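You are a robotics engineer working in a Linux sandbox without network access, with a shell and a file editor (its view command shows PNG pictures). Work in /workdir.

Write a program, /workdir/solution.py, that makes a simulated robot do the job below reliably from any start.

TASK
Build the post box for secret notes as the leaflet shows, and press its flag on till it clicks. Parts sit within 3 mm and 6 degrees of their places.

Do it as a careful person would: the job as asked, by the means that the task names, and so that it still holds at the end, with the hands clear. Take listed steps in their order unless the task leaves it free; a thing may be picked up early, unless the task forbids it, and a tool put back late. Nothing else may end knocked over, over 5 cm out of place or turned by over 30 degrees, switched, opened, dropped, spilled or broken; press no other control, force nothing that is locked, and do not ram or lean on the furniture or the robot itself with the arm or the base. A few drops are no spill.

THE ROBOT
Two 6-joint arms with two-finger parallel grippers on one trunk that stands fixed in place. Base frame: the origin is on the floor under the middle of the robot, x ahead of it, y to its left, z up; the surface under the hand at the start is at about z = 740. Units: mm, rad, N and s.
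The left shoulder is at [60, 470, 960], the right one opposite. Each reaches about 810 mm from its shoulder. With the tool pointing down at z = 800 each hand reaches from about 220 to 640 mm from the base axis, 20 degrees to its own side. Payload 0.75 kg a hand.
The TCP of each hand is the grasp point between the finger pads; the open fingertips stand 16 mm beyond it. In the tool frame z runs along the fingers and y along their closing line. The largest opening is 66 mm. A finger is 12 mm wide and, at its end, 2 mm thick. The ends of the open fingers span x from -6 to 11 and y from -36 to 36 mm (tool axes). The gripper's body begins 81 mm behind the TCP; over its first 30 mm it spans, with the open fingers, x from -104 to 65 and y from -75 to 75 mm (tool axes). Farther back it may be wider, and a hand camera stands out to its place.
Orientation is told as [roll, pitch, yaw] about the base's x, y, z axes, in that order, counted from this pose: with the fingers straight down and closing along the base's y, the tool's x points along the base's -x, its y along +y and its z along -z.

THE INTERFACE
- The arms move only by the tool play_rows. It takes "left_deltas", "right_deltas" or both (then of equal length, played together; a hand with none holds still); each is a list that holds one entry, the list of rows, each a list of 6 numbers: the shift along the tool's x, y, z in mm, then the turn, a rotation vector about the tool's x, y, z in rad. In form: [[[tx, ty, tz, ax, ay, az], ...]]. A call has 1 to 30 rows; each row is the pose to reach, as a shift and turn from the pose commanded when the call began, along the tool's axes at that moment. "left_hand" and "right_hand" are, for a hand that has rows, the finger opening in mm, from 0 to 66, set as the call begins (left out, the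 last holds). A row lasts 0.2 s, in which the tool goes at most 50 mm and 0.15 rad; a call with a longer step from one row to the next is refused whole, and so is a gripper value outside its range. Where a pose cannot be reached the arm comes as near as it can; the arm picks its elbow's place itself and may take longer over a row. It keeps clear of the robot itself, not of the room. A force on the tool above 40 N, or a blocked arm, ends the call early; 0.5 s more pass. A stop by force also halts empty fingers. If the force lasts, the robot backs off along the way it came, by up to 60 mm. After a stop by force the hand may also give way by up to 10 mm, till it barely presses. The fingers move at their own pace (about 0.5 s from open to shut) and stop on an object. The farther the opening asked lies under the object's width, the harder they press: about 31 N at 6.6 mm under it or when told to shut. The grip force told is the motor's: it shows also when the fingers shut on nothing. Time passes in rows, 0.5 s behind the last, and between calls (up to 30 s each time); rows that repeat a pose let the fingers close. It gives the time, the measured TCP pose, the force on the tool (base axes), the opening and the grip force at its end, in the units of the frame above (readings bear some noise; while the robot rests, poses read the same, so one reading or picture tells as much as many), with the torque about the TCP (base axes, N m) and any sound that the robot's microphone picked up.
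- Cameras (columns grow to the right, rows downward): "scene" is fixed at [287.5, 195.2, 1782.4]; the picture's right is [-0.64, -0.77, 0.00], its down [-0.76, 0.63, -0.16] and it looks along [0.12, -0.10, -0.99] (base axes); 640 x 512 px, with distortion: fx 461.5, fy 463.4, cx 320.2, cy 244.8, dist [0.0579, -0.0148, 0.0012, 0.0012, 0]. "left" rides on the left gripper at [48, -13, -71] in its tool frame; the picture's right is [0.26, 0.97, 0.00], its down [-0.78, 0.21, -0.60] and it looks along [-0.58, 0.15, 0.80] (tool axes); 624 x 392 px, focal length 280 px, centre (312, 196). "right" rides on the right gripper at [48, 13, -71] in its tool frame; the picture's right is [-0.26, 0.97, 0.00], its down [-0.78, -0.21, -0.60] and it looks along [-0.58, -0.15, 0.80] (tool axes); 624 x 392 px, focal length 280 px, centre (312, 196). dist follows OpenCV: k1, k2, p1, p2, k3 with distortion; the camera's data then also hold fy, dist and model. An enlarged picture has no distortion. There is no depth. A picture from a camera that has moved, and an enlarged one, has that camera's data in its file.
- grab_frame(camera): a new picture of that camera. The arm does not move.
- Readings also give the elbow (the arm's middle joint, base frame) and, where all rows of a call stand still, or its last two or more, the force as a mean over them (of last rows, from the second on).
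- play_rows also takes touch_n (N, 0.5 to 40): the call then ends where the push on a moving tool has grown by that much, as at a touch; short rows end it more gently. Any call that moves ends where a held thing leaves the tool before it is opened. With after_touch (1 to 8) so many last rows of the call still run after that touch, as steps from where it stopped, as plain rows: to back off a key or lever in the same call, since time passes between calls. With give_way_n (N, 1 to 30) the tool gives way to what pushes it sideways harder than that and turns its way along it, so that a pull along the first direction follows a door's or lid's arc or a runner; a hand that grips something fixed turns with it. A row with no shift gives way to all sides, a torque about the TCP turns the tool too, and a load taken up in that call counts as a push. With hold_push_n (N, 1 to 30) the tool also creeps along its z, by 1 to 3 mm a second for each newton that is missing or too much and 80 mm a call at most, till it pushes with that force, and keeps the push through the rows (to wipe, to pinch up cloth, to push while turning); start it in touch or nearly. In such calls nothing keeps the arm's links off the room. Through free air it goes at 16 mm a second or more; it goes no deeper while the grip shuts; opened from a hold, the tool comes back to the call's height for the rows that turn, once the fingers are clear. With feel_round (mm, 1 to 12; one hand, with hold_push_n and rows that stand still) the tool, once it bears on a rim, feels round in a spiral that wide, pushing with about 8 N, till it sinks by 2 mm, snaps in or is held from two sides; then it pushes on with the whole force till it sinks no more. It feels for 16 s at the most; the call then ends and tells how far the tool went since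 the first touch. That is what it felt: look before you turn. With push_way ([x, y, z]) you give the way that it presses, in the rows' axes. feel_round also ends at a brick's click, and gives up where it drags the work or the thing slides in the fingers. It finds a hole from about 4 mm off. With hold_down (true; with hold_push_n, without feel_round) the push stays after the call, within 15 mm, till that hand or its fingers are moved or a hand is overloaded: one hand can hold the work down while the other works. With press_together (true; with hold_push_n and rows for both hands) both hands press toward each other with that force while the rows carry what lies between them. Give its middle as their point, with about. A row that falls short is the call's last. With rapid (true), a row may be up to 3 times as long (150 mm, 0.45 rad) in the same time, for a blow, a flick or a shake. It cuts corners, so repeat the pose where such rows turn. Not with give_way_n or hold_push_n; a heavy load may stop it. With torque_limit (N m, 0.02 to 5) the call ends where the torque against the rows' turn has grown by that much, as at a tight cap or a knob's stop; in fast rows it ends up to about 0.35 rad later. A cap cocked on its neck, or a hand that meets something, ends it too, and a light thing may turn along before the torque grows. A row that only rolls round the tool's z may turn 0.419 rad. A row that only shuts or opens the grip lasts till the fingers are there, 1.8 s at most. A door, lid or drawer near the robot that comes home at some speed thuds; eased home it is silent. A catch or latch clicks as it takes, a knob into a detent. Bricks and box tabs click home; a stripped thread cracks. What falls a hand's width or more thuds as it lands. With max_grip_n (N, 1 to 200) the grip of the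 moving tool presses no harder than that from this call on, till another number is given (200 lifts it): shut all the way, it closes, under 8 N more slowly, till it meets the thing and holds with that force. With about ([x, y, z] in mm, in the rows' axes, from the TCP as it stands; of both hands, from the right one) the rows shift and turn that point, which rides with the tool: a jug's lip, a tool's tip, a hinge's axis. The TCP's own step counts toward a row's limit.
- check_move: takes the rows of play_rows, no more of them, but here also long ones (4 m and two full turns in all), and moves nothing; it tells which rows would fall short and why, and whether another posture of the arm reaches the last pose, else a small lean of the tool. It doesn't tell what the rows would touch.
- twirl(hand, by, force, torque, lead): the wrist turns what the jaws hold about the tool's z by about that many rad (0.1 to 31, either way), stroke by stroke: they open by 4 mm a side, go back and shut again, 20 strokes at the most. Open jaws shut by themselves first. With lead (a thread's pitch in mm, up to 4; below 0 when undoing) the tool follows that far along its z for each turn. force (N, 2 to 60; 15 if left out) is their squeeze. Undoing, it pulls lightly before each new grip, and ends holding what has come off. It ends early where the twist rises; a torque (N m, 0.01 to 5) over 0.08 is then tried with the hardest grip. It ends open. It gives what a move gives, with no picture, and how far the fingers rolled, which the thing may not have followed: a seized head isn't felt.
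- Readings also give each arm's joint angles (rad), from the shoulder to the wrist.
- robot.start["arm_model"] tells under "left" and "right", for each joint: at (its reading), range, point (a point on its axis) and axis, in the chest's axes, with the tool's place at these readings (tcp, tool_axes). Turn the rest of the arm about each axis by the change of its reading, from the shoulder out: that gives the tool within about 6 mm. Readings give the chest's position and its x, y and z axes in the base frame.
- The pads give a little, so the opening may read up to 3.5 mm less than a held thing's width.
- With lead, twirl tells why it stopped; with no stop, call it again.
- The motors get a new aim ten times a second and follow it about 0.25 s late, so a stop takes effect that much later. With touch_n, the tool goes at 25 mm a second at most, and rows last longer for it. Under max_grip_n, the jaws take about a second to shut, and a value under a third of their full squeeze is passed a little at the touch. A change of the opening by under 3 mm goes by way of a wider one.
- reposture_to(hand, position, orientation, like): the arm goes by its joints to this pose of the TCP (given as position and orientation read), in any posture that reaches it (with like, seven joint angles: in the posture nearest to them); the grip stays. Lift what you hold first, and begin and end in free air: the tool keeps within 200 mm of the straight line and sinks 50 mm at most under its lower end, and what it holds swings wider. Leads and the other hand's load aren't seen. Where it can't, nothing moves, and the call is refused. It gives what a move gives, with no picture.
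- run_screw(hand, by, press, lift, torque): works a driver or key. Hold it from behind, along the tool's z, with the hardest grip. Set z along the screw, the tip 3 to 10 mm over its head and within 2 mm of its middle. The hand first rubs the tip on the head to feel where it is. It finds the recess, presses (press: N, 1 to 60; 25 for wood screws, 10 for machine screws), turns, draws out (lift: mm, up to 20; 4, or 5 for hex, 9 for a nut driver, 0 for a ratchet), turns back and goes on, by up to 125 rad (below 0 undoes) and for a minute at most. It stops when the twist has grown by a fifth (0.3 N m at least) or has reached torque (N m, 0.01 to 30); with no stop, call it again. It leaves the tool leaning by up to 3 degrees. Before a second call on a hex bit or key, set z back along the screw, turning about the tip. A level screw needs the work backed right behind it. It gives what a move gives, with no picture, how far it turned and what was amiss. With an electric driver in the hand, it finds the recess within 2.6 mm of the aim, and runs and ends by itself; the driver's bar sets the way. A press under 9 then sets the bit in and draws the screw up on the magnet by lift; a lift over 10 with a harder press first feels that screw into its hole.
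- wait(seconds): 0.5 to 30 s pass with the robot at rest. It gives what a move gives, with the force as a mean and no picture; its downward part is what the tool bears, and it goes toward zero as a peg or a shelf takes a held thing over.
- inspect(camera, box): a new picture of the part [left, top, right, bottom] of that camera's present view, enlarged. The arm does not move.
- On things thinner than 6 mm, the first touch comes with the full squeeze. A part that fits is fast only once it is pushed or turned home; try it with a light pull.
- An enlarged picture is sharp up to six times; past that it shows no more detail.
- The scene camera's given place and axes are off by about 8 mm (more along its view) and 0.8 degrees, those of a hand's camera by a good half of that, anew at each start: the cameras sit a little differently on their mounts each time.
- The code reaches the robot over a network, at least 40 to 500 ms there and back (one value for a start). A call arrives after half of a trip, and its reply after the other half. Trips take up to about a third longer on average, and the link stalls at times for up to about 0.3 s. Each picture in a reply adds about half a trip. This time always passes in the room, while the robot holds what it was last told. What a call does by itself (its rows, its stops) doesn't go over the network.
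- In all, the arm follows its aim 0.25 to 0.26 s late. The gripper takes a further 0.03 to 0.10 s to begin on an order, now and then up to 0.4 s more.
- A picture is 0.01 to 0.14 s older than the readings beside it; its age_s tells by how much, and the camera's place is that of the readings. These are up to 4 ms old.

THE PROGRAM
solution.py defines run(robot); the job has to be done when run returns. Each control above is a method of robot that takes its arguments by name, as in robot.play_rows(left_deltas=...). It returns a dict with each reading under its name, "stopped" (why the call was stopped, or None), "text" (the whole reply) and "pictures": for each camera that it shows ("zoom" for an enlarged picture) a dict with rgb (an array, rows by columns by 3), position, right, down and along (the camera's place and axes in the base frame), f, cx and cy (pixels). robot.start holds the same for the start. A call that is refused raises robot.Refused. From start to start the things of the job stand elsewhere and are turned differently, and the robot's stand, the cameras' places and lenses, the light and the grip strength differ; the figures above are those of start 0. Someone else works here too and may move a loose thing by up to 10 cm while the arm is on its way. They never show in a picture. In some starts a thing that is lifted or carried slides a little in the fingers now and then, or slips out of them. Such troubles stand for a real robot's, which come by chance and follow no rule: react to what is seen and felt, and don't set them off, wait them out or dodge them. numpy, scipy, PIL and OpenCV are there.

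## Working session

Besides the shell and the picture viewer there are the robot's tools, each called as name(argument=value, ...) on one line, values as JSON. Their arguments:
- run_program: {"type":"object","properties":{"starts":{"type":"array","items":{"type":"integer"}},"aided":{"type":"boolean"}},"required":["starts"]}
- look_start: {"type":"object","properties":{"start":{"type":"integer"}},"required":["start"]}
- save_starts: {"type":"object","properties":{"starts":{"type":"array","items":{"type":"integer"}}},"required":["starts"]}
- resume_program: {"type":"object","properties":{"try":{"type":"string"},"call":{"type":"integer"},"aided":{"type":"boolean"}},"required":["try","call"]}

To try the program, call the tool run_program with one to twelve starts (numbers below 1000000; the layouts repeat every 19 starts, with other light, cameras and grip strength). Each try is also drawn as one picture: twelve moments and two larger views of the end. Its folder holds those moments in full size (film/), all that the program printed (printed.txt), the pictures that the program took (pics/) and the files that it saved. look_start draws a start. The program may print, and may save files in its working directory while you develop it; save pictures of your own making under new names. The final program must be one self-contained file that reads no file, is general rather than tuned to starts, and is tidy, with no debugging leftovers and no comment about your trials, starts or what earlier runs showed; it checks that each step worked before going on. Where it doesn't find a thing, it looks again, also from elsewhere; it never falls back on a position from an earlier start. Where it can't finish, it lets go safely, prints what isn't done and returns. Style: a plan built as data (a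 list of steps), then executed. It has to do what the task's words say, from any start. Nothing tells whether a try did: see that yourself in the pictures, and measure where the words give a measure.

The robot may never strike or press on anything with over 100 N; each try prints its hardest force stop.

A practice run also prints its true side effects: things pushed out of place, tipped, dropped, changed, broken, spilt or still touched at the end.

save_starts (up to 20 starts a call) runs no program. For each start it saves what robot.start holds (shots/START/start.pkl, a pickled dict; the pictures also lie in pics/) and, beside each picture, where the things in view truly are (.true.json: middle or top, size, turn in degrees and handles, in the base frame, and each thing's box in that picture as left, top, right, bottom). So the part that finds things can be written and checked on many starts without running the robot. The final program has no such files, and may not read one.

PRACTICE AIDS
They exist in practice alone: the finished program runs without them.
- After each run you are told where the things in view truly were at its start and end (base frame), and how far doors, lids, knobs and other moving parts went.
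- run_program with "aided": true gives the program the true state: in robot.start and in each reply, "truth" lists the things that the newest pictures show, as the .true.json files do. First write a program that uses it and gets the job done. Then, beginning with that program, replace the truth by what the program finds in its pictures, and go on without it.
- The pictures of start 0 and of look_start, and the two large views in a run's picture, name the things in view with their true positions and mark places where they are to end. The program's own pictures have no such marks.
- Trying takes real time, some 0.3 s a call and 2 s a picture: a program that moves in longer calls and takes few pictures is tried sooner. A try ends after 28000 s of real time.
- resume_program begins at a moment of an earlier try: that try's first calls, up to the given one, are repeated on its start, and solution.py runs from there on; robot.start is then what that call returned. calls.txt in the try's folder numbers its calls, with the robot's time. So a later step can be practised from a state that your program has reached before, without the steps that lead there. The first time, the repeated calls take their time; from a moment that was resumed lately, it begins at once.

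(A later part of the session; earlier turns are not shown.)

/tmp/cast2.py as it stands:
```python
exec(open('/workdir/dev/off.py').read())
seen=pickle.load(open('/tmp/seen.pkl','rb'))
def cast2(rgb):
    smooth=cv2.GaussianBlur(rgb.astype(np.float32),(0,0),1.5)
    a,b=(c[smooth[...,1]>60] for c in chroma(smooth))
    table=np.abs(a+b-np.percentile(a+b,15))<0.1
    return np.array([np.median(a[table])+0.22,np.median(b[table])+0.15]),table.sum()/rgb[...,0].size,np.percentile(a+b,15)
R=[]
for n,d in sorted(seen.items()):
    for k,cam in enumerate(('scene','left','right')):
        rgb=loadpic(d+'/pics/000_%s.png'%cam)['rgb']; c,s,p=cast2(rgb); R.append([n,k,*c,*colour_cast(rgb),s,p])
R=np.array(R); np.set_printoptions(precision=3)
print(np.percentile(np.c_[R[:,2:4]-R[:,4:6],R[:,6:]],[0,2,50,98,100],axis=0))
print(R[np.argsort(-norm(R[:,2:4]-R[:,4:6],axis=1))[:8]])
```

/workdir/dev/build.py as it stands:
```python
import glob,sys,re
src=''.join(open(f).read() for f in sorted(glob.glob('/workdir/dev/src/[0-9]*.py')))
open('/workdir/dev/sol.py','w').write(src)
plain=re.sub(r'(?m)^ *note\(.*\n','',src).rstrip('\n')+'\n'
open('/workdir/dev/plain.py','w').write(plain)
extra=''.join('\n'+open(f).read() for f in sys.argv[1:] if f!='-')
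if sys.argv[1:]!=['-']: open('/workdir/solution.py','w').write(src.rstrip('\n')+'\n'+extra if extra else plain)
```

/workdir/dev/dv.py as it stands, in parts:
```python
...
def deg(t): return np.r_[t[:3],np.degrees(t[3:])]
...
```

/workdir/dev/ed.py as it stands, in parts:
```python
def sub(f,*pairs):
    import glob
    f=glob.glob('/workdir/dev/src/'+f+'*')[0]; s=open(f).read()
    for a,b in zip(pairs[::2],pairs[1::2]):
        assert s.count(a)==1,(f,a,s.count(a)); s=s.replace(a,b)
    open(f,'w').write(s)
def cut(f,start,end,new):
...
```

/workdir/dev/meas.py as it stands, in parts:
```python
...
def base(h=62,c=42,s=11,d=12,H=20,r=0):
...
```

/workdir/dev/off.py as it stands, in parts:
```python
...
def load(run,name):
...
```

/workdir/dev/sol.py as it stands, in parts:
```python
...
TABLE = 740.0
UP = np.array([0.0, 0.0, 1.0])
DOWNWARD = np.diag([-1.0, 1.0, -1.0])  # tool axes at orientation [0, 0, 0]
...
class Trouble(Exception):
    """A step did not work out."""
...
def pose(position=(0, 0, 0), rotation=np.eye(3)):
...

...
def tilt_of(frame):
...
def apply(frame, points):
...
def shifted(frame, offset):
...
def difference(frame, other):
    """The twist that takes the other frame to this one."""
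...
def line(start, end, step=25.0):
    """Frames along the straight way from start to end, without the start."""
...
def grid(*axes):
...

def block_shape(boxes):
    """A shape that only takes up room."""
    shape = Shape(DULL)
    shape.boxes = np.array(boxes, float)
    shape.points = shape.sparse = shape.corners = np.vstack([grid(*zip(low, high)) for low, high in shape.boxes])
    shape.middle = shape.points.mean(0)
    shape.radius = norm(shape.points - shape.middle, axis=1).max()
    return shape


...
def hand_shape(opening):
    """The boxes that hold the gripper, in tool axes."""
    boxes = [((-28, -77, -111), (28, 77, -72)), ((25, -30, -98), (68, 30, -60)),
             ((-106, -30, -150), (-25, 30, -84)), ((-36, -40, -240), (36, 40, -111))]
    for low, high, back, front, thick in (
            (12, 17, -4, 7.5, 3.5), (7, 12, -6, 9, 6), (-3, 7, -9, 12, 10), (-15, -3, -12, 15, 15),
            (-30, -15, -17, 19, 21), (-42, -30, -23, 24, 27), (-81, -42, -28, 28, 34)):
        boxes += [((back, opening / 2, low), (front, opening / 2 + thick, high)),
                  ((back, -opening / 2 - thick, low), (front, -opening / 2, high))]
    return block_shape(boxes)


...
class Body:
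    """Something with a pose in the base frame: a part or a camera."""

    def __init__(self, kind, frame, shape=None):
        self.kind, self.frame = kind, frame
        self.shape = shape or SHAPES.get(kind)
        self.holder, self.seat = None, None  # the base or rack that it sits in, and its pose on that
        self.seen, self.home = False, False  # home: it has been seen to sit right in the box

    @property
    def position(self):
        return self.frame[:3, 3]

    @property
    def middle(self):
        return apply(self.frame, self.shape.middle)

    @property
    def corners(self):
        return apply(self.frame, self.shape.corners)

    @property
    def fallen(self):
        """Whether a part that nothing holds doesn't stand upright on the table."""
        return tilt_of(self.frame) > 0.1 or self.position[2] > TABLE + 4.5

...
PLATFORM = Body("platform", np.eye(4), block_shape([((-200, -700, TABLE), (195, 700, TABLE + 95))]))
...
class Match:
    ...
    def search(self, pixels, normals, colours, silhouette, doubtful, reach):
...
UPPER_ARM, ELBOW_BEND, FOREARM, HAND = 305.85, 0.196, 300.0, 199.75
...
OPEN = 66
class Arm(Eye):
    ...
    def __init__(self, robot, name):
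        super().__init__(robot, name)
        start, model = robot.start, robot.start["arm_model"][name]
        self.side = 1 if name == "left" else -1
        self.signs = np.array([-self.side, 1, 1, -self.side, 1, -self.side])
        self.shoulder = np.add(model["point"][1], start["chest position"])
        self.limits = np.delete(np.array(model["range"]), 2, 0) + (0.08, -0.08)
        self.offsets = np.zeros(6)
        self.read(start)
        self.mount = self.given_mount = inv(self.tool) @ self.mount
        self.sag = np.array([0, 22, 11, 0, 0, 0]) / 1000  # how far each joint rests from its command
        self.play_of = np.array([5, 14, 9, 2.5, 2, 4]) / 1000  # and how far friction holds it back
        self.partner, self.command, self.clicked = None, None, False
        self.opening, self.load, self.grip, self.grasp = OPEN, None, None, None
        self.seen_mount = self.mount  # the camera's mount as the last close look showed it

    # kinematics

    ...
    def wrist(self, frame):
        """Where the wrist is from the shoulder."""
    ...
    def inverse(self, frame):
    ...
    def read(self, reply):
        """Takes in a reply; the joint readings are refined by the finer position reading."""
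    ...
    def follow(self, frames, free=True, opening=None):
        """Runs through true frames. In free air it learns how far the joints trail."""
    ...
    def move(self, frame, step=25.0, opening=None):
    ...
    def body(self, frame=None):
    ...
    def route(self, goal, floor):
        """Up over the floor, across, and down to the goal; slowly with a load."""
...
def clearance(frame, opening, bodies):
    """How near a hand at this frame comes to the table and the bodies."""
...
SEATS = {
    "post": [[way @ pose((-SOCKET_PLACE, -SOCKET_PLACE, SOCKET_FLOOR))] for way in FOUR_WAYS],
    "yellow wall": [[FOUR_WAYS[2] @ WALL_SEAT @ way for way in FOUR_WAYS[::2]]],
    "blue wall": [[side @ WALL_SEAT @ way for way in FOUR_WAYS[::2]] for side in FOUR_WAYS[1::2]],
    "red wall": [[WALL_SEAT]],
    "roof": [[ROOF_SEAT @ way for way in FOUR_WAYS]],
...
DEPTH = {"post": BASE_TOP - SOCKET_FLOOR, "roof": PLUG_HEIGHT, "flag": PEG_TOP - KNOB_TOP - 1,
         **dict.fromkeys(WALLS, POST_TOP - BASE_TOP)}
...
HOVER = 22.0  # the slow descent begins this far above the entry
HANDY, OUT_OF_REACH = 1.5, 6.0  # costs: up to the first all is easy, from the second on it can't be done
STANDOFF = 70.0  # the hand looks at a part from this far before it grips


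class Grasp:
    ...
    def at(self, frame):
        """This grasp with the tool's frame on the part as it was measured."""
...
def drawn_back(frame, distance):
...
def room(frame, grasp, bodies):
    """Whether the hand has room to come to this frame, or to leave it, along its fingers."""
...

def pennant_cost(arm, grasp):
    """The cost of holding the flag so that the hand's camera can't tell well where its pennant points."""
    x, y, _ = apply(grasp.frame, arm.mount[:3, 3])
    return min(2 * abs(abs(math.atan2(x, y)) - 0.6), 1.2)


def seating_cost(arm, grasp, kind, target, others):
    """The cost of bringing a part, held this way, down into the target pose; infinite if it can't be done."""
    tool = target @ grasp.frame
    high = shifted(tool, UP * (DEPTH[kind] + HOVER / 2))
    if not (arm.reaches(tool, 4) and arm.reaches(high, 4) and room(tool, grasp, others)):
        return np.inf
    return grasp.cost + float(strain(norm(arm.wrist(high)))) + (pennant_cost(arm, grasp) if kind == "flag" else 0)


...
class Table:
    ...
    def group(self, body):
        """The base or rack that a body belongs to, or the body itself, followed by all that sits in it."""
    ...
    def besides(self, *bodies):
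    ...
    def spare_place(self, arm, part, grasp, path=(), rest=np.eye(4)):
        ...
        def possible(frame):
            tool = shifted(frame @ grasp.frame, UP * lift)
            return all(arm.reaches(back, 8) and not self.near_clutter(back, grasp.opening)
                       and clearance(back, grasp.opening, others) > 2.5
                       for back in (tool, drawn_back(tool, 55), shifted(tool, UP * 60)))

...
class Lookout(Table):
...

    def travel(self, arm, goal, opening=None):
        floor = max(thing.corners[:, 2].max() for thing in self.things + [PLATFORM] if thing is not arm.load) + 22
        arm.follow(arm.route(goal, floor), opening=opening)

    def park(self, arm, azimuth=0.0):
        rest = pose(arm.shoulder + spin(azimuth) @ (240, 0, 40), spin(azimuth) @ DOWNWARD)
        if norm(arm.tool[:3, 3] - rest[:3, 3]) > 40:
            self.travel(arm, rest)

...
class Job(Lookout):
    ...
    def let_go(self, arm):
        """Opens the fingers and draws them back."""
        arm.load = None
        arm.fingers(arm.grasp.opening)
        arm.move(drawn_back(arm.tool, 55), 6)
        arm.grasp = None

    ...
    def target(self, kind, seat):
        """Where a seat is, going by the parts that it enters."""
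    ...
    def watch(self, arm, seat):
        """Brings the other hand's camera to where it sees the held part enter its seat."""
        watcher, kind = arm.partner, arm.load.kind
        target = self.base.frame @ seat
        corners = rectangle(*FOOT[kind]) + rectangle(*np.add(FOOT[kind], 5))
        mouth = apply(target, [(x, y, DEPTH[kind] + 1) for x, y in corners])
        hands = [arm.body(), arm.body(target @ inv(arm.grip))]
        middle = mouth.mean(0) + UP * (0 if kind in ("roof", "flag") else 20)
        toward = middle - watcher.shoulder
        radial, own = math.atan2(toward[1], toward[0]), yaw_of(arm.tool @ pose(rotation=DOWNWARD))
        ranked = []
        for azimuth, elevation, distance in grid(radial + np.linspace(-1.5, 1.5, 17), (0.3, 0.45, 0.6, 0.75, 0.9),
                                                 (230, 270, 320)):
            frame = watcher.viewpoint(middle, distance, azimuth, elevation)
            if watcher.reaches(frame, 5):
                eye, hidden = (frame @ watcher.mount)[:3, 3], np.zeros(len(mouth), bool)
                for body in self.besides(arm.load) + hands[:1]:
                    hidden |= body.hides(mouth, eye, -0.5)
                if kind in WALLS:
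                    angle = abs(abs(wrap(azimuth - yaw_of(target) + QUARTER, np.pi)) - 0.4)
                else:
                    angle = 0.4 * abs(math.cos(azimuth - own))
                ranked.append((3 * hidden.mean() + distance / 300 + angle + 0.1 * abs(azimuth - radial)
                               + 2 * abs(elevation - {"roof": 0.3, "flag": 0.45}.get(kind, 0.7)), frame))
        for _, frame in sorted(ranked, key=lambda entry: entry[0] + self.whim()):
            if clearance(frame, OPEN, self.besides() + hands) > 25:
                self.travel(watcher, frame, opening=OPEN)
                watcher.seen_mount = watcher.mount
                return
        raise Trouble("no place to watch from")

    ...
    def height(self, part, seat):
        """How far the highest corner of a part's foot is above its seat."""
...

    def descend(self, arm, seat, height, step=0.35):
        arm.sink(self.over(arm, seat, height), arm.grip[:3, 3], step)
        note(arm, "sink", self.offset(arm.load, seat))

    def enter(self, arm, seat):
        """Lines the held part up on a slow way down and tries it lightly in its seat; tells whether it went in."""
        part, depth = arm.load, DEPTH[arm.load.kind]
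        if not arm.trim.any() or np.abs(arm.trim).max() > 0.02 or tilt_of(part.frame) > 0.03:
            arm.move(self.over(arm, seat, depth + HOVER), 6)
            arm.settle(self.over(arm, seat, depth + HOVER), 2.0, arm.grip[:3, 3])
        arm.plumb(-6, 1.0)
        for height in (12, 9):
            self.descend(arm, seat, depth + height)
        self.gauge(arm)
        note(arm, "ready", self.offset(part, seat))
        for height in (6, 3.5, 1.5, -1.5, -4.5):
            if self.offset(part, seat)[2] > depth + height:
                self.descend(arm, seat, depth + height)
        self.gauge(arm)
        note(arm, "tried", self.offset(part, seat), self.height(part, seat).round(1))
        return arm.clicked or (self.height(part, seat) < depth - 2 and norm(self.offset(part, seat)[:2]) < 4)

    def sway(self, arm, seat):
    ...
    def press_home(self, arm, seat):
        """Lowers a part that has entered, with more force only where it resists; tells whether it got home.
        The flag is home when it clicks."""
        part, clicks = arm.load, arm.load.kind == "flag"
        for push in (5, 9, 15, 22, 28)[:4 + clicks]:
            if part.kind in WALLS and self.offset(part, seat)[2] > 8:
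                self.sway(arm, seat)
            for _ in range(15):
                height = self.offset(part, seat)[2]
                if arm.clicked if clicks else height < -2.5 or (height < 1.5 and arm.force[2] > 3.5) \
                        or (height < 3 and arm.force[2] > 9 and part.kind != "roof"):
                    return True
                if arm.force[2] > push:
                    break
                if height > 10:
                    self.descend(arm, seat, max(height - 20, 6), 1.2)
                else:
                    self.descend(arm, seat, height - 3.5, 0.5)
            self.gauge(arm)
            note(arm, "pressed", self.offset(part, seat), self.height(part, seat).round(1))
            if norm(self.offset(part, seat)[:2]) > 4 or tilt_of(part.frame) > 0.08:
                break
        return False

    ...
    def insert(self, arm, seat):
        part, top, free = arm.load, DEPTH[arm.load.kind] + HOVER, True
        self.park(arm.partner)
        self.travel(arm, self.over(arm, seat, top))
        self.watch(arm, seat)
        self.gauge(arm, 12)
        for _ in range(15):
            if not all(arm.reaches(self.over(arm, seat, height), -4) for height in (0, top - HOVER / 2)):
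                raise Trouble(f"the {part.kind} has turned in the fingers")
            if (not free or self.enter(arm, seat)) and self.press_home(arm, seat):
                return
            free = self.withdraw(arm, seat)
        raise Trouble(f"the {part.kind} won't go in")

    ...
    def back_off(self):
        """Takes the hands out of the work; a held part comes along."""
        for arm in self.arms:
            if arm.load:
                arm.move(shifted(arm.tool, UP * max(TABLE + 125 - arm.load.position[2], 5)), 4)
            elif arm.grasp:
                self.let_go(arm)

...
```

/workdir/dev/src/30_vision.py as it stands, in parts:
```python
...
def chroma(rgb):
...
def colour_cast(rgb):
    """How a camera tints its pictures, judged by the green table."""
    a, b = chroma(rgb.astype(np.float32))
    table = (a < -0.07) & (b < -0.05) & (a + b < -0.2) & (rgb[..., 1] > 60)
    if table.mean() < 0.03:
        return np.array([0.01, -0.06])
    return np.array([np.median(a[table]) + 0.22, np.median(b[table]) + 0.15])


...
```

View /tmp/m.png

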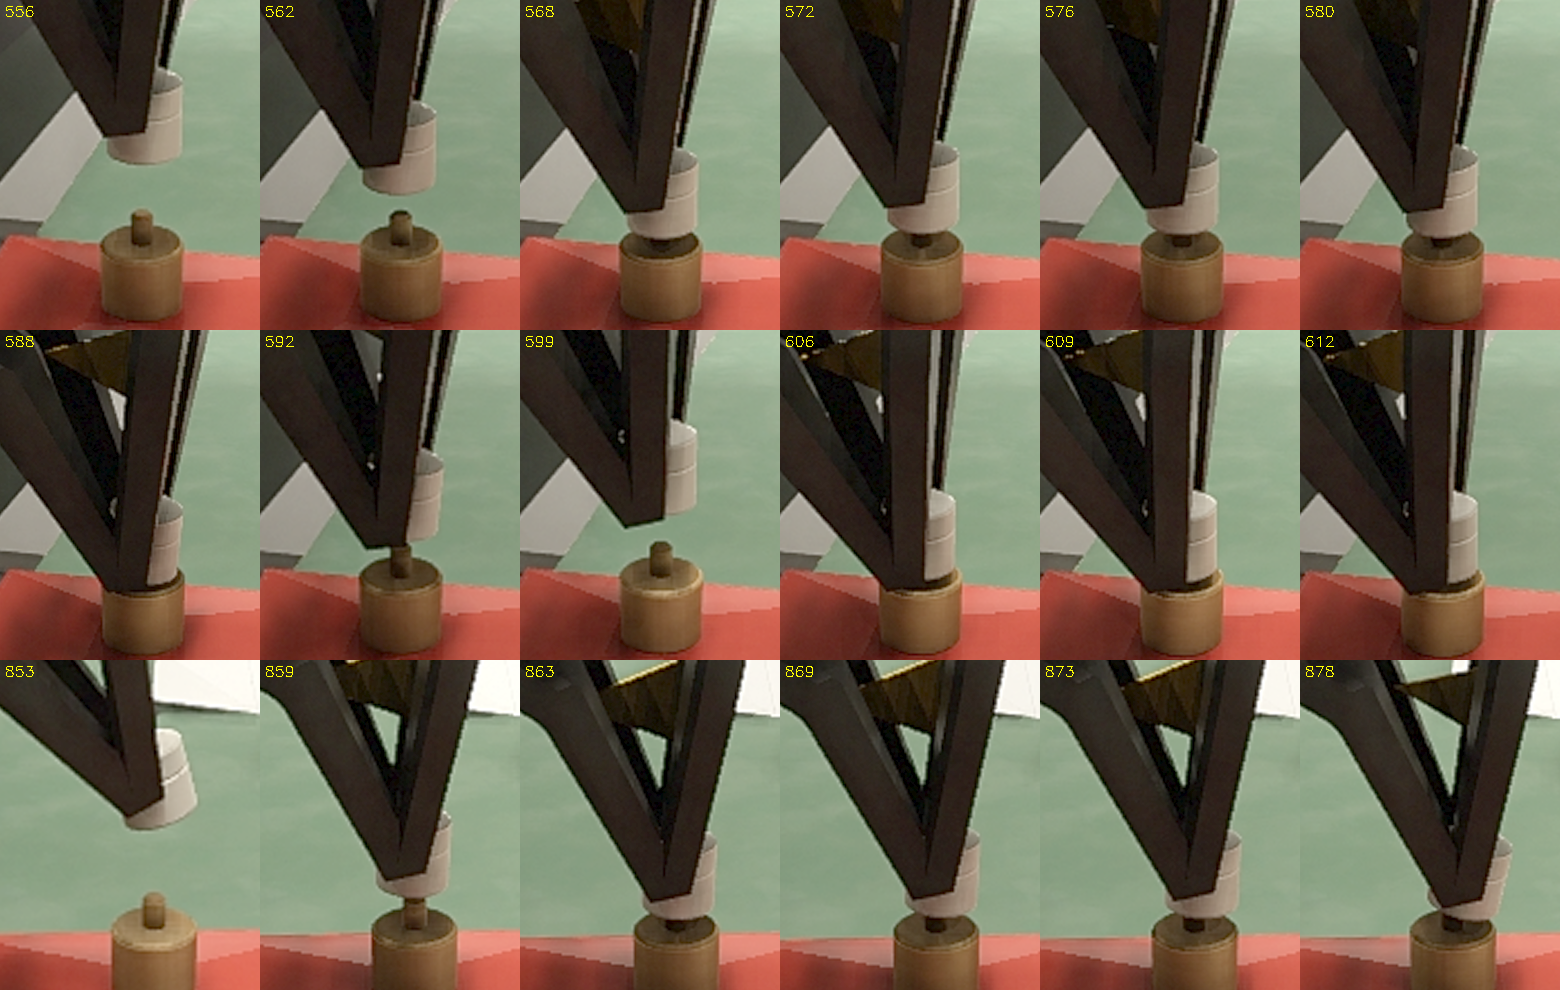

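```bash
cd /workdir; cat > /tmp/grip.py <<'E'
exec(open('/workdir/dev/off.py').read())
for d in sorted(glob.glob('/workdir/runs/039_*')+glob.glob('/workdir/runs/04[1346]_*')):
    run=os.path.basename(d); fs=sorted(glob.glob(d+'/st/*_gauge.pkl'))[-14:]
    out=[]
    for f in fs:
        try: J,a,k=load(run,os.path.basename(f)[:-4])
        except Exception as e: continue
        arm=a[0]
        if arm.load.kind!='flag': continue
        g=arm.grasp; s=difference(arm.grip@g.pinch,inv(g.frame)@g.pinch)
        tool=J.base.frame@SEATS['flag'][0][0]@inv(arm.grip)
        out.append((deg(s),clearance(tool,18,J.box),pennant_cost(arm,g.at(inv(arm.grip))),(arm.grip@pose((0,0,9)))[:3,3]))
    if out:
        for o in (out[-1:] if len(out)<4 else out[1::2]): print(run[4:],len(out),o[0].round(1),round(o[1],1),round(o[2],2),o[3].round(1))
E
python /tmp/grip.py; grep -h -A40 "build .* flag" runs/039_start153/log.txt | grep "tried\|pressed\|lifted" | cut -c1-130;  awk '/build .* flag/{f=1} f' runs/039_start153/log.txt | grep "sink\|tried\|pressed\|snap" | cut -c1-90 | tail -42
```

```text
start150 3 [ 0.7  1.   1.2  0.   1.8 -0. ] 6.8 0.76 [ 1.6  1.  15.6]
start151 3 [-0.2 -0.1  1.1  0.   0.5  0.2] 6.8 1.2 [ 0.6 -0.1 15.5]
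start152 3 [ 0.8 -1.   1.9  0.1 -1.  -0.1] 7.0 1.2 [ 1.5 -1.  16.3]
start153 13 [ 1.9 -0.1  1.2 -0.1 -9.7  0. ] 6.8 1.2 [ 1.9 -0.1 15.7]
start153 13 [  1.7   0.3   3.3  -0.2 -11.5   0. ] 7.0 1.2 [ 1.5  0.4 17.8]
start153 13 [  5.3  -1.    5.   -0.2 -24.1  -0. ] 6.8 1.2 [ 4.1 -1.  19.4]
start153 13 [-1.2 -1.8 -9.9 -0.1  1.7 -0. ] 0.0 0.73 [-0.3 -1.8  4.5]
start153 13 [10.9 -3.  -3.1 -0.4  2.5 -0.1] 3.7 0.71 [11.8 -3.  11.3]
start153 13 [ 1.  -0.1 -0.6 -0.5  2.4 -0.2] 5.7 0.71 [ 2.  -0.1 13.8]
start154 3 [-1.   0.8  1.9  0.1 -0.2 -0. ] 6.0 1.2 [-0.3  0.8 16.4]
start155 7 [-5.4  5.9 -0.  -0.2  1.8 -0.1] 1.0 0.67 [-4.5  5.9 14.4]
start155 7 [-2.4  3.2  1.3  0.7  3.6 -0.3] 4.2 0.71 [-1.3  3.2 15.7]
start155 7 [-4.8  5.5  0.7  1.2  3.9 -0.4] 1.2 0.63 [-3.8  5.4 15. ]
start156 3 [-0.2  0.1 -1.2  0.2 -1.3 -0.2] 3.5 1.2 [ 1.9  0.1 12.8]
start157 6 [-0.1 -0.3  0.6 -0.4  8.8  0.2] 4.9 0.98 [ 2.  -0.3 14.6]
start157 6 [ 0.4 -0.1  0.3 -0.1  0.9  0.6] 4.6 0.98 [ 2.  -0.1 14.5]
start157 6 [ 0.3 -0.1  0.5  0.1  1.2  0.7] 4.9 0.99 [ 1.9 -0.1 14.7]
start158 3 [-0.7  0.3 -0.8  0.3  0.8 -0.1] 5.3 0.81 [ 0.1  0.3 13.6]
start159 3 [-3.2  0.   1.2 -0.   0.9  0. ] 5.5 0.81 [-1.6  0.  15.4]
start160 5 [-0.5  0.3  0.7 -0.6  1.5  0.3] 5.9 0.14 [-0.4  0.3 13.2]
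start160 5 [-0.4  0.4  0.7 -0.6  1.7  0.4] 5.9 0.13 [-0.3  0.4 13.2]
start161 5 [1.2 0.9 4.2 0.1 2.1 0.8] 6.2 1.2 [ 1.7  0.9 16.6]
start161 5 [1.3 0.7 4.2 0.2 2.  0.6] 6.6 1.2 [ 1.8  0.7 16.7]
start162 5 [ 0.2  0.1 -0.2  0.2  0.5 -0.2] 3.9 0.06 [ 0.7  0.  12.2]
start162 5 [-0.   0.1  0.1  0.5  0.3  1.9] 4.2 0.02 [ 0.4  0.1 12.6]
start163 5 [-0.6 -0.7 -0.3 -0.2  0.  -1.4] 4.3 0.14 [-0.6 -0.7 12.2]
start163 5 [-0.4 -0.5 -0.5 -0.3 -0.4 -1.9] 4.5 0.17 [-0.5 -0.5 12. ]
start166 3 [0.  0.3 2.4 0.7 0.1 1.5] 6.5 1.2 [ 0.5  0.3 14.8]
start168 3 [ 0.9 -0.6  0.1 -0.2  0.8 -0.5] 5.6 0.09 [ 2.4 -0.6 14.3]
start169 3 [ 0.5  0.8 -1.4  0.1 -0.3 -2.3] 4.0 0.17 [ 0.5  0.8 11.1]
start170 5 [-1.   0.2  1.   0.3 -0.5  1.4] 5.5 0.69 [-1.   0.2 13.5]
start170 5 [-0.6  0.1  0.4  0.1 -2.   2.6] 5.6 0.64 [-0.7  0.1 12.9]
start171 3 [ 0.8  0.7 -1.2  0.3 -0.   0.5] 4.2 0.59 [ 0.8  0.7 11.3]
start172 3 [-0.6  0.3  0.2  0.1  0.3  1.2] 5.4 0.08 [-0.6  0.3 12.7]
start173 3 [-0.9  0.4  1.4  0.7  1.7  1.4] 5.2 0.03 [-0.4  0.4 13.8]
start174 3 [ 1.3  0.6  0.8 -0.   0.9 -2.8] 5.9 0.25 [ 1.3  0.6 13.3]
start175 3 [ 1.2 -0.7 -1.4 -0.1 -0.4  1.3] 4.0 0.1 [ 1.2 -0.7 11.1]
start176 3 [-0.7  0.6 -0.3  0.4  0.1 -0.4] 4.7 0.13 [-1.1  0.6 12.2]
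start177 3 [ 0.5  0.3 -2.  -0.3  1.1 -1.7] 3.3 0.28 [ 0.6  0.3 10.5]
start167 3 [ 0.7  1.2  1.3 -0.2  1.2 -1. ] 6.7 1.2 [ 1.5  1.2 15.7]
start176 3 [-0.4  0.6  0.9 -0.1  0.4  0.2] 5.0 0.9 [-0.   0.6 13.3]
start178 3 [-1.5  0.1 -0.4 -0.3  1.2  0. ] 4.2 0.8 [ 0.   0.1 13.8]
start179 3 [ 0.5  0.5  8.3 -0.3  1.2 -4.7] 8.1 0.28 [ 0.6  0.5 20.8]
start180 3 [ 0.3  0.6  1.3 -1.1 -1.4 -1.4] 5.7 1.2 [ 0.6  0.6 13.7]
start182 3 [-0.4 -1.3  0.7 -0.2  0.8  0.1] 5.8 0.05 [-0.4 -1.3 13.2]
start192 3 [-1.1 -0.   0.5  0.1 -0.5  1.2] 4.9 0.74 [-0.7 -0.  13. ]
 488  1339 l tried [-0.4   0.4  -0.06  0.95  1.1  -0.07] F [ 0.7 -2.2  1.4] w 17.3 trim [ 5.  5. -1.] 0.1
 492  1347 l pressed [ 0.94  0.67 -2.41  9.89 10.17 -0.03] F [-1.   0.2  5.7] w 17.3 trim [ 9.  7. -4.] -1.4
 592  1657 l tried [-1.95  5.89  8.33 -1.1   0.44  0.14] F [-0.5 -0.9  9.1] w 17.1 trim [ 35.  -4. -16.] 8.4
 605  1691 l tried [ 1.56 -5.46  7.79  2.15  0.44 -0.48] F [-0.3 -0.5  5.9] w 17.1 trim [-35.   4.  29.] 7.9
 619  1724 l tried [-0.09  0.2   3.31 -0.25 -0.03 -0.41] F [ 0.  -0.9  1.3] w 17.1 trim [7. 2. 1.] 3.3
 478  1320 l sink [-0.13 -0.08 18.97 -0.02 -0.02  0.07] F [ 0.6 -1.4  1.5] w 17.3 trim [-0
 479  1322 l sink [ 0.3   0.27 16.59  0.02 -0.09  0.05] F [-0.2  0.4  0.4] w 17.3 trim [-0
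 482  1328 l sink [-0.13  0.69 14.73  0.11  0.2  -0.04] F [-1.2  1.4  0.6] w 17.3 trim [1.
 483  1331 l sink [-1.81  0.21 13.76 -0.04  0.56 -0.06] F [ 0.3 -0.7  1.5] w 17.3 trim [ 3
 484  1334 l sink [-0.09 -0.37  8.84 -0.05 -0.02 -0.05] F [-0.3 -0.3  1.3] w 17.3 trim [ 6
 485  1336 l sink [-0.35 -0.28  6.99 -0.09  0.1  -0.07] F [ 1.6 -1.1  1.8] w 17.3 trim [ 5
 486  1339 l sink [ 0.47  0.29  2.53 -0.15 -0.08 -0.11] F [ 0.7 -2.2  1.4] w 17.3 trim [ 5
 488  1339 l tried [-0.4   0.4  -0.06  0.95  1.1  -0.07] F [ 0.7 -2.2  1.4] w 17.3 trim [ 
 489  1345 l sink [-0.96  0.43 -1.77  0.9   1.22 -0.1 ] F [ 0.8 -1.2  5. ] w 17.3 trim [ 6
 490  1347 l sink [-0.91  0.27 -2.06  0.85  1.2  -0.12] F [-1.   0.2  5.7] w 17.3 trim [ 9
 492  1347 l pressed [ 0.94  0.67 -2.41  9.89 10.17 -0.03] F [-1.   0.2  5.7] w 17.3 trim 
 496  1372 l sink [-0.53 -0.06 15.29  0.05 -0.31 -0.35] F [ 1.5 -4.   0.5] w 17.3 trim [ 0
 497  1373 l sink [-0.33 -0.01 13.01 -0.02 -0.29  0.07] F [ 2.5 -6.   0.6] w 17.3 trim [ 1
 585  1640 l sink [ 0.58  0.09 19.16 -0.01 -0.04 -0.15] F [ 0.6 -0.5  1.4] w 17.1 trim [ 1
 586  1642 l sink [-0.02 -0.58 17.75 -0.26  0.19  0.13] F [ 1.  -1.3  3.6] w 17.1 trim [ 1
 589  1653 l sink [-0.54  4.65  8.48 -4.11 -0.19 -0.32] F [-1.7  3.3  3.4] w 17.1 trim [27
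 590  1657 l sink [-2.87  2.46  8.26 -4.59  0.55  0.18] F [-0.5 -0.9  9.1] w 17.1 trim [ 3
 592  1657 l tried [-1.95  5.89  8.33 -1.1   0.44  0.14] F [-0.5 -0.9  9.1] w 17.1 trim [ 
 596  1673 l sink [-0.59 -0.76 19.38  0.22  0.3  -0.03] F [ 0.7 -1.7  1.2] w 17.1 trim [-1
 597  1676 l sink [ 0.54 -0.18 18.53  0.35 -0.03  0.  ] F [0.6 0.5 1. ] w 17.1 trim [-3. -
 600  1683 l sink [ 0.87 -6.1  12.1   1.53  0.35  0.33] F [ 1.  -2.1  1.3] w 17.1 trim [-3
 601  1685 l sink [ 1.93 -5.96  9.45  1.6   0.17  0.31] F [ 0.3 -1.4  1.6] w 17.1 trim [-3
 602  1687 l sink [ 1.8  -6.14  9.01  1.57  0.16  0.02] F [-0.8 -0.2  0.8] w 17.1 trim [-3
 603  1691 l sink [ 0.66 -5.64  7.51  1.75  0.34 -0.49] F [-0.3 -0.5  5.9] w 17.1 trim [-3
 605  1691 l tried [ 1.56 -5.46  7.79  2.15  0.44 -0.48] F [-0.3 -0.5  5.9] w 17.1 trim [-
 609  1706 l sink [-0.24  0.28 18.91 -0.03  0.35 -0.09] F [ 2.1 -1.1  1.5] w 17.1 trim [-1
 610  1708 l sink [ 2.05  0.81 14.5   0.15 -0.52 -0.05] F [-0.4  1.5  0.6] w 17.1 trim [ 0
 613  1713 l sink [-0.24  0.33 13.55  0.84  0.1   0.3 ] F [-0.5  0.   0.7] w 17.1 trim [ 2
 614  1715 l sink [-0.86  0.17 13.09  0.81  0.22  0.26] F [ 0.3 -1.3  1.7] w 17.1 trim [ 3
 615  1718 l sink [-1.55  0.26 10.36  0.73  0.43  0.08] F [-0.1 -1.7  1.5] w 17.1 trim [ 4
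 616  1721 l sink [-0.2  -0.06  6.52  0.27 -0.02 -0.29] F [-0.5  0.5  1.4] w 17.1 trim [7.
 617  1724 l sink [-0.27  0.53  3.33  0.53 -0.08 -0.27] F [ 0.  -0.9  1.3] w 17.1 trim [7.
 619  1724 l tried [-0.09  0.2   3.31 -0.25 -0.03 -0.41] F [ 0.  -0.9  1.3] w 17.1 trim [7
 620  1730 l sink [-0.17 -0.15  0.9  -0.42  0.05  0.04] F [ 1.  -0.5  2.1] w 17.1 trim [ 8
   call 621 play_rows heard: snap
 621  1732 l sink [-0.51 -0.27  0.09 -0.55  0.15 -0.09] F [-1.8 -0.2  6.7] w 17.1 trim [ 7
```

```bash
cd /workdir; cp -r dev/src dev/src_045; cat dev/ed.py; cd dev; python - <<'E'
from ed import *
cut('30','''    a, b = chroma(rgb.astype(np.float32))
    table''','''    return np.array([np.median(a[table]) + 0.22''','''    smooth = cv2.GaussianBlur(rgb.astype(np.float32), (0, 0), 1.5)
    a, b = chroma(smooth[smooth[..., 1] > 60])
    table = np.abs(a + b - np.percentile(a + b, 15)) < 0.1
''')
sub('30','judged by the green table.','judged by the table, the greenest large thing in them.')
E
grep -n -A10 "^def colour_cast" src/30_vision.py; grep -n -B1 -A22 "def watch" src/80_job.py | head -5; grep -n "arm.grasp.at(inv(arm.grip))" src/*.py
```

```text
def sub(f,*pairs):
    import glob
    f=glob.glob('/workdir/dev/src/'+f+'*')[0]; s=open(f).read()
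    for a,b in zip(pairs[::2],pairs[1::2]):
        assert s.count(a)==1,(f,a,s.count(a)); s=s.replace(a,b)
    open(f,'w').write(s)
def cut(f,start,end,new):
    import glob
    f=glob.glob('/workdir/dev/src/'+f+'*')[0]; s=open(f).read()
    assert s.count(start)==1,(start,s.count(start)); a=s.index(start); b=s.index(end,a+len(start)) if end else len(s)
    open(f,'w').write(s[:a]+new+s[b:])
9:def colour_cast(rgb):
10-    """How a camera tints its pictures, judged by the table, the greenest large thing in them."""
11-    smooth = cv2.GaussianBlur(rgb.astype(np.float32), (0, 0), 1.5)
12-    a, b = chroma(smooth[smooth[..., 1] > 60])
13-    table = np.abs(a + b - np.percentile(a + b, 15)) < 0.1
14-    return np.array([np.median(a[table]) + 0.22, np.median(b[table]) + 0.15])
15-
16-
17-class View:
18-    """A picture without distortion, and the camera that took it."""
19-
195-
196:    def watch(self, arm, seat):
197-        """Brings the other hand's camera to where it sees the held part enter its seat."""
198-        watcher, kind = arm.partner, arm.load.kind
199-        target = self.base.frame @ seat
src/60_table.py:70:        held = [(arm, arm.load, arm.grasp.at(inv(arm.grip))) for arm in self.arms if arm.load]
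src/60_table.py:97:                ways = [(arm, arm.grasp.at(inv(arm.grip))) for arm in self.arms
src/80_job.py:91:        part, grasp = arm.load, arm.grasp.at(inv(arm.grip))
```

```bash
cd /workdir/dev; python - <<'E'
from ed import *
sub('30','np.percentile(a + b, 15)','np.percentile(a + b, 10)')
sub('20','''def block_shape(boxes):
    """A shape that only takes up room."""''','''def block_shape(boxes, spacing=np.inf):
    """A shape that only takes up room, with points at its corners and at most so far apart."""''',
'''    shape.points = shape.sparse = shape.corners = np.vstack([grid(*zip(low, high)) for low, high in shape.boxes])
''','''    shape.points = shape.corners = np.vstack([grid(*zip(low, high)) for low, high in shape.boxes])
    shape.sparse = np.vstack([grid(*(np.linspace(a, b, 2 + int((b - a) / spacing)) for a, b in zip(low, high)))
                              for low, high in shape.boxes])
''','''    return block_shape(boxes)
''','''    return block_shape(boxes, 22)
''')
sub('40','''        self.seen_mount = self.mount  # the camera's mount as the last close look showed it
''','''        self.seen_mount = self.mount  # the camera's mount as the last close look showed it
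        self.way_back = []  # the frames by which it leaves a place close to the other hand
''')
cut('70','''    def travel(self, arm, goal, opening=None):''','''    def park(''','''    def floor(self, arm):
        """The height above which an arm clears all things."""
        return max(thing.corners[:, 2].max() for thing in self.things + [PLATFORM] if thing is not arm.load) + 22

    def travel(self, arm, goal, opening=None):
        """Takes an arm to a frame. A hand that has come close to the other first leaves the way it came."""
        for each in self.arms:
            way, each.way_back = each.way_back, []
            if way:
                each.follow(way)
        arm.follow(arm.route(goal, self.floor(arm)), opening=opening)

''')
sub('80','''        hands = [arm.body(), arm.body(target @ inv(arm.grip))]
''','''        lowest, rise = target @ inv(arm.grip), max(DEPTH[kind] + HOVER, CLEAR - target[2, 3])
        sweep = [arm.body(frame) for frame in (arm.tool, lowest, drawn_back(lowest, RETREAT),
                                               *line(lowest, shifted(lowest, UP * rise), 35))]
''','self.besides(arm.load) + hands[:1]','self.besides(arm.load) + sweep[:1]',
'''            if clearance(frame, OPEN, self.besides() + hands) > 25:
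                self.travel(watcher, frame, opening=OPEN)
                watcher.seen_mount = watcher.mount
                return
''','''            route = [watcher.tool] + watcher.route(frame, self.floor(watcher))
            if clearance(frame, OPEN, self.besides()) > 25 and \\
                    all(clearance(step, OPEN, sweep) > 22 for step in reversed(route)):
                watcher.follow(route[1:], opening=OPEN)
                watcher.way_back, watcher.seen_mount = route[::-1], watcher.mount
                return
''','arm.move(drawn_back(arm.tool, 55), 6)','arm.move(drawn_back(arm.tool, RETREAT), 6)',
'max(TABLE + 125 - arm.load.position[2], 5)','max(CLEAR - arm.load.position[2], 5)')
sub('60','drawn_back(tool, 55)','drawn_back(tool, RETREAT)')
sub('50','''STANDOFF = 70.0  # the hand looks at a part from this far before it grips
''','''STANDOFF, RETREAT = 70.0, 55.0  # how far back the hand is before it grips a part, and after it lets go
CLEAR = TABLE + 125  # a part that is lifted this high is out of the box
''')
E
cd ..; python dev/build.py -; cat > /tmp/w.py <<'E'
exec(open('/workdir/dev/off.py').read())
import time
def seg(points,a,b):
    t=np.clip((points-a)@(b-a)/((b-a)@(b-a)),0,1); return norm(points-a-t[:,None]*(b-a),axis=1).min()
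def forearm(arm,frame):
    q=arm.inverse(frame); up=q[1]+ELBOW_BEND
    return arm.shoulder+UPPER_ARM*np.array([np.sin(up)*np.cos(q[0]),np.sin(up)*np.sin(q[0]),np.cos(up)]),arm.shoulder+arm.wrist(frame)
rows=[]
for d in sorted(glob.glob('/workdir/runs/04[346]_*')):
    run=os.path.basename(d); fs=[os.path.basename(f)[:-4] for f in sorted(glob.glob(d+'/st/*.pkl'))]
    for i,f in enumerate(fs):
        if not(f.endswith('gauge') and fs[i-1].endswith('spot')): continue
        J,a,k=load(run,f); arm=a[0]; w=arm.partner; kind=arm.load.kind
        for x in J.arms: x.way_back=[]
        seat=min((s for ss in SEATS[kind] for s in ss),key=lambda s:norm(difference(J.base.frame@s,arm.load.frame)*(1,1,1,50,50,50)))
        old=w.tool; rest=pose(w.shoulder+(240,0,40),DOWNWARD)
        low=J.base.frame@seat@inv(arm.grip)
        sweep=[arm.body(x) for x in (arm.tool,low,drawn_back(low,55),*line(low,shifted(low,UP*(DEPTH[kind]+HOVER)),35))]
        c_place=clearance(old,OPEN,sweep); c_out=min(clearance(s,OPEN,sweep[2:3]) for s in w.route(rest,J.floor(w)))
        c_worker=min(clearance(s,18,[w.body()]) for s in (setattr(arm,'_q',arm.q),setattr(arm,'q',arm.inverse(drawn_back(low,55))-arm.offsets),arm.route(pose(arm.shoulder+(240,0,40),DOWNWARD),J.floor(arm)))[2]); arm.q=arm._q
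        w.q=w.inverse(rest)-w.offsets; got=[]
        w.follow=lambda frames,**kw: got.append(frames)
        t=time.time()
        try: J.watch(arm,seat)
        except Trouble as e: print(run,f,kind,e); continue
        new=got[0][-1]
        fa=min(min(seg(apply(s,hand_shape(66).sparse),*forearm(arm,h.frame)),seg(apply(h.frame,h.shape.sparse),*forearm(w,s))) for s in got[0] for h in sweep)
        rows.append((c_place,c_out,c_worker,norm(new[:3,3]-old[:3,3]),fa,time.time()-t))
        if min(c_place,c_out,c_worker)<15 or fa<55: print(run,f,kind,np.array(rows[-1]).round(1))
R=np.array(rows); print(len(R)); print(np.percentile(R,[0,2,10,50,90,100],axis=0)); print((R[:,3]>25).mean())
E
python /tmp/w.py; sed -i 's/percentile(a+b,15)/percentile(a+b,10)/g' /tmp/cast2.py; python /tmp/cast2.py
```

```text
043_start167 0469_gauge blue wall [29.3 13.8 31.7 48.4 96.3  0.2]
043_start168 0315_gauge blue wall [17.7 14.2 19.  49.3 99.4  0.2]
043_start168 0356_gauge blue wall [14.9 11.1 16.2 43.3 93.8  0.2]
043_start169 0493_gauge flag [ 62.3  10.6  90.3 253.3 136.8   0.3]
043_start172 0387_gauge blue wall [16.5 12.5 17.7 41.2 95.3  0.2]
043_start173 0377_gauge blue wall [ 26.9  11.9  27.2 135.1 168.9   0.2]
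043_start174 0390_gauge blue wall [ 2.1  0.6  4.3 41.2 76.7  0.3]
043_start177 0276_gauge post [ 31.1   9.2  42.1  72.8 106.9   0.3]
044_start178 0268_gauge yellow wall [  0.    0.    1.2 225.1 168.6   0.3]
044_start179 0466_gauge blue wall [ 2.4  6.5  4.6 40.2 74.9  0.3]
046_start182 0320_gauge blue wall [ 16.6  12.8  17.8  40.7 101.8   0.2]
046_start184 0147_gauge post [29.2 14.2 56.6 43.9 97.1  0.1]
046_start192 0289_gauge yellow wall [17.5 13.5 18.8 19.8 79.8  0.3]
046_start192 0333_gauge blue wall [18.5 14.3 19.8 41.4 94.2  0.2]
046_start192 0374_gauge blue wall [19.2 12.6 21.9 44.  97.   0.2]
202
[[  0.     0.     1.17   0.55  68.79   0.13]
 [ 16.46  10.61  16.72   0.8   73.32   0.15]
 [ 22.04  16.82  21.03   1.59  97.7    0.17]
 [ 38.28  45.7   71.55   3.88 145.12   0.23]
 [ 68.54  73.3  119.02  46.43 189.41   0.29]
 [126.04 124.52 170.17 253.32 305.76   0.38]]
0.19801980198019803
[[ 0.     0.     0.129 -0.539]
 [ 0.     0.     0.255 -0.516]
 [ 0.     0.     0.354 -0.438]
 [ 0.     0.     0.456 -0.371]
 [ 0.     0.     0.484 -0.342]]
[[ 0.     0.     0.017 -0.088  0.017 -0.088  0.296 -0.461]
 [ 0.     1.     0.036 -0.111  0.036 -0.111  0.384 -0.476]
 [ 0.     2.    -0.051 -0.074 -0.051 -0.074  0.404 -0.519]
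 [ 1.     0.    -0.039 -0.03  -0.039 -0.03   0.345 -0.464]
 [ 1.     1.    -0.088 -0.032 -0.088 -0.032  0.382 -0.519]
 [ 1.     2.     0.001 -0.06   0.001 -0.06   0.373 -0.452]
 [ 2.     0.    -0.025 -0.018 -0.025 -0.018  0.293 -0.432]
 [ 2.     1.    -0.01  -0.063 -0.01  -0.063  0.425 -0.474]]
```

```bash
cd /workdir/dev; python - <<'E'
from ed import *
cut('50','def pennant_cost(arm, grasp):','def seating_cost','''def flag_cost(arm, grasp):
    """The cost of holding the flag so that the hand's camera can't tell well where its pennant points.
    It is infinite where the pads have slid too far off the cap's middle to press it on."""
    x, y, _ = apply(grasp.frame, arm.mount[:3, 3])
    aside, _, ahead = apply(inv(grasp.frame), (0, 0, 11))
    if abs(aside) > 5.5 or ahead < 6:
        return np.inf
    return min(2 * abs(abs(math.atan2(x, y)) - 0.6), 1.2)


''')
sub('50','pennant_cost(arm, grasp) if','flag_cost(arm, grasp) if')
sub('40','''    @property
    def camera(self):
        return self.tool @ self.mount
''','''    @property
    def camera(self):
        return self.tool @ self.mount

    @property
    def hold(self):
        """The grasp on the load as it was last measured."""
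        return self.grasp.at(inv(self.grip))
''')
sub('60','arm.load, arm.grasp.at(inv(arm.grip)))','arm.load, arm.hold)',
'''                ways = [(arm, arm.grasp.at(inv(arm.grip))) for arm in self.arms
                        if arm.load and arm.load.kind == later != "post"] or ways''','''                ways = [(arm, arm.hold) for arm in self.arms if arm.load and arm.load.kind == later != "post"] or ways''')
sub('80','arm.load, arm.grasp.at(inv(arm.grip))','arm.load, arm.hold',
'''        return arm.clicked or (self.height(part, seat) < depth - 2 and norm(self.offset(part, seat)[:2]) < 4)
''','''        return arm.clicked or (self.height(part, seat) < depth - 2 and self.lined_up(part, seat))
''',
'''    def descend(self, arm, seat, height, step=0.35):''','''    def lined_up(self, part, seat):
        offset = self.offset(part, seat)
        return norm(offset[:2]) < 4 and norm(offset[3:5]) < 0.08 and abs(offset[5]) < 0.07

    def descend(self, arm, seat, height, step=0.35):''',
'''            if norm(self.offset(part, seat)[:2]) > 4 or tilt_of(part.frame) > 0.08:
                break
''','''            caught = clicks and push > 5 and self.offset(part, seat)[2] > 3.5
            if caught or not self.lined_up(part, seat):
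                break
''',
'''                raise Trouble(f"the {part.kind} has turned in the fingers")
''','''                raise Trouble(f"the {part.kind} has turned in the fingers")
            if part.kind == "flag" and flag_cost(arm, arm.hold) == np.inf:
                raise Trouble("the flag has slid in the fingers")
''')
E
cd ..; grep -h " tried \| pressed " runs/04[1346]_*/log.txt | python -c "
import sys,re,numpy as np
np.set_printoptions(precision=2,suppress=True)
R=np.array([[float(x) for x in re.search(r'\[(.*?)\]',l).group(1).split()] for l in sys.stdin])
t=np.hypot(R[:,3],R[:,4]); print(len(R)); print(np.sort(t)[-12:],np.sort(np.abs(R[:,5]))[-12:]); print(R[(t>4.5)|(np.abs(R[:,5])>3.5)])"
```

```text
329
[2.25 2.41 2.76 2.79 2.82 2.85 3.01 3.11 3.37 4.64 5.69 5.72] [1.07 1.09 1.16 1.17 1.28 1.28 1.28 1.39 1.39 1.53 1.72 5.3 ]
[[-1.11  4.66 73.03  4.6   0.63  1.28]
 [ 2.51 -5.35 72.43 -5.7  -0.51 -1.72]
 [ 5.11  4.13  4.04  2.51 -5.11  1.39]
 [ 0.1   0.15  2.06  1.45  1.6   5.3 ]]
```

```bash
cd /workdir; python dev/build.py; python dev/lint.py; python dev/build.py dev/dbg.py dev/dv.py
```

```text
never loaded: ['run']
once-loaded attrs: ['yellowness', 'targets', 'given_mount', 'way_back', 'assumed', 'dice']
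2200 lines
```

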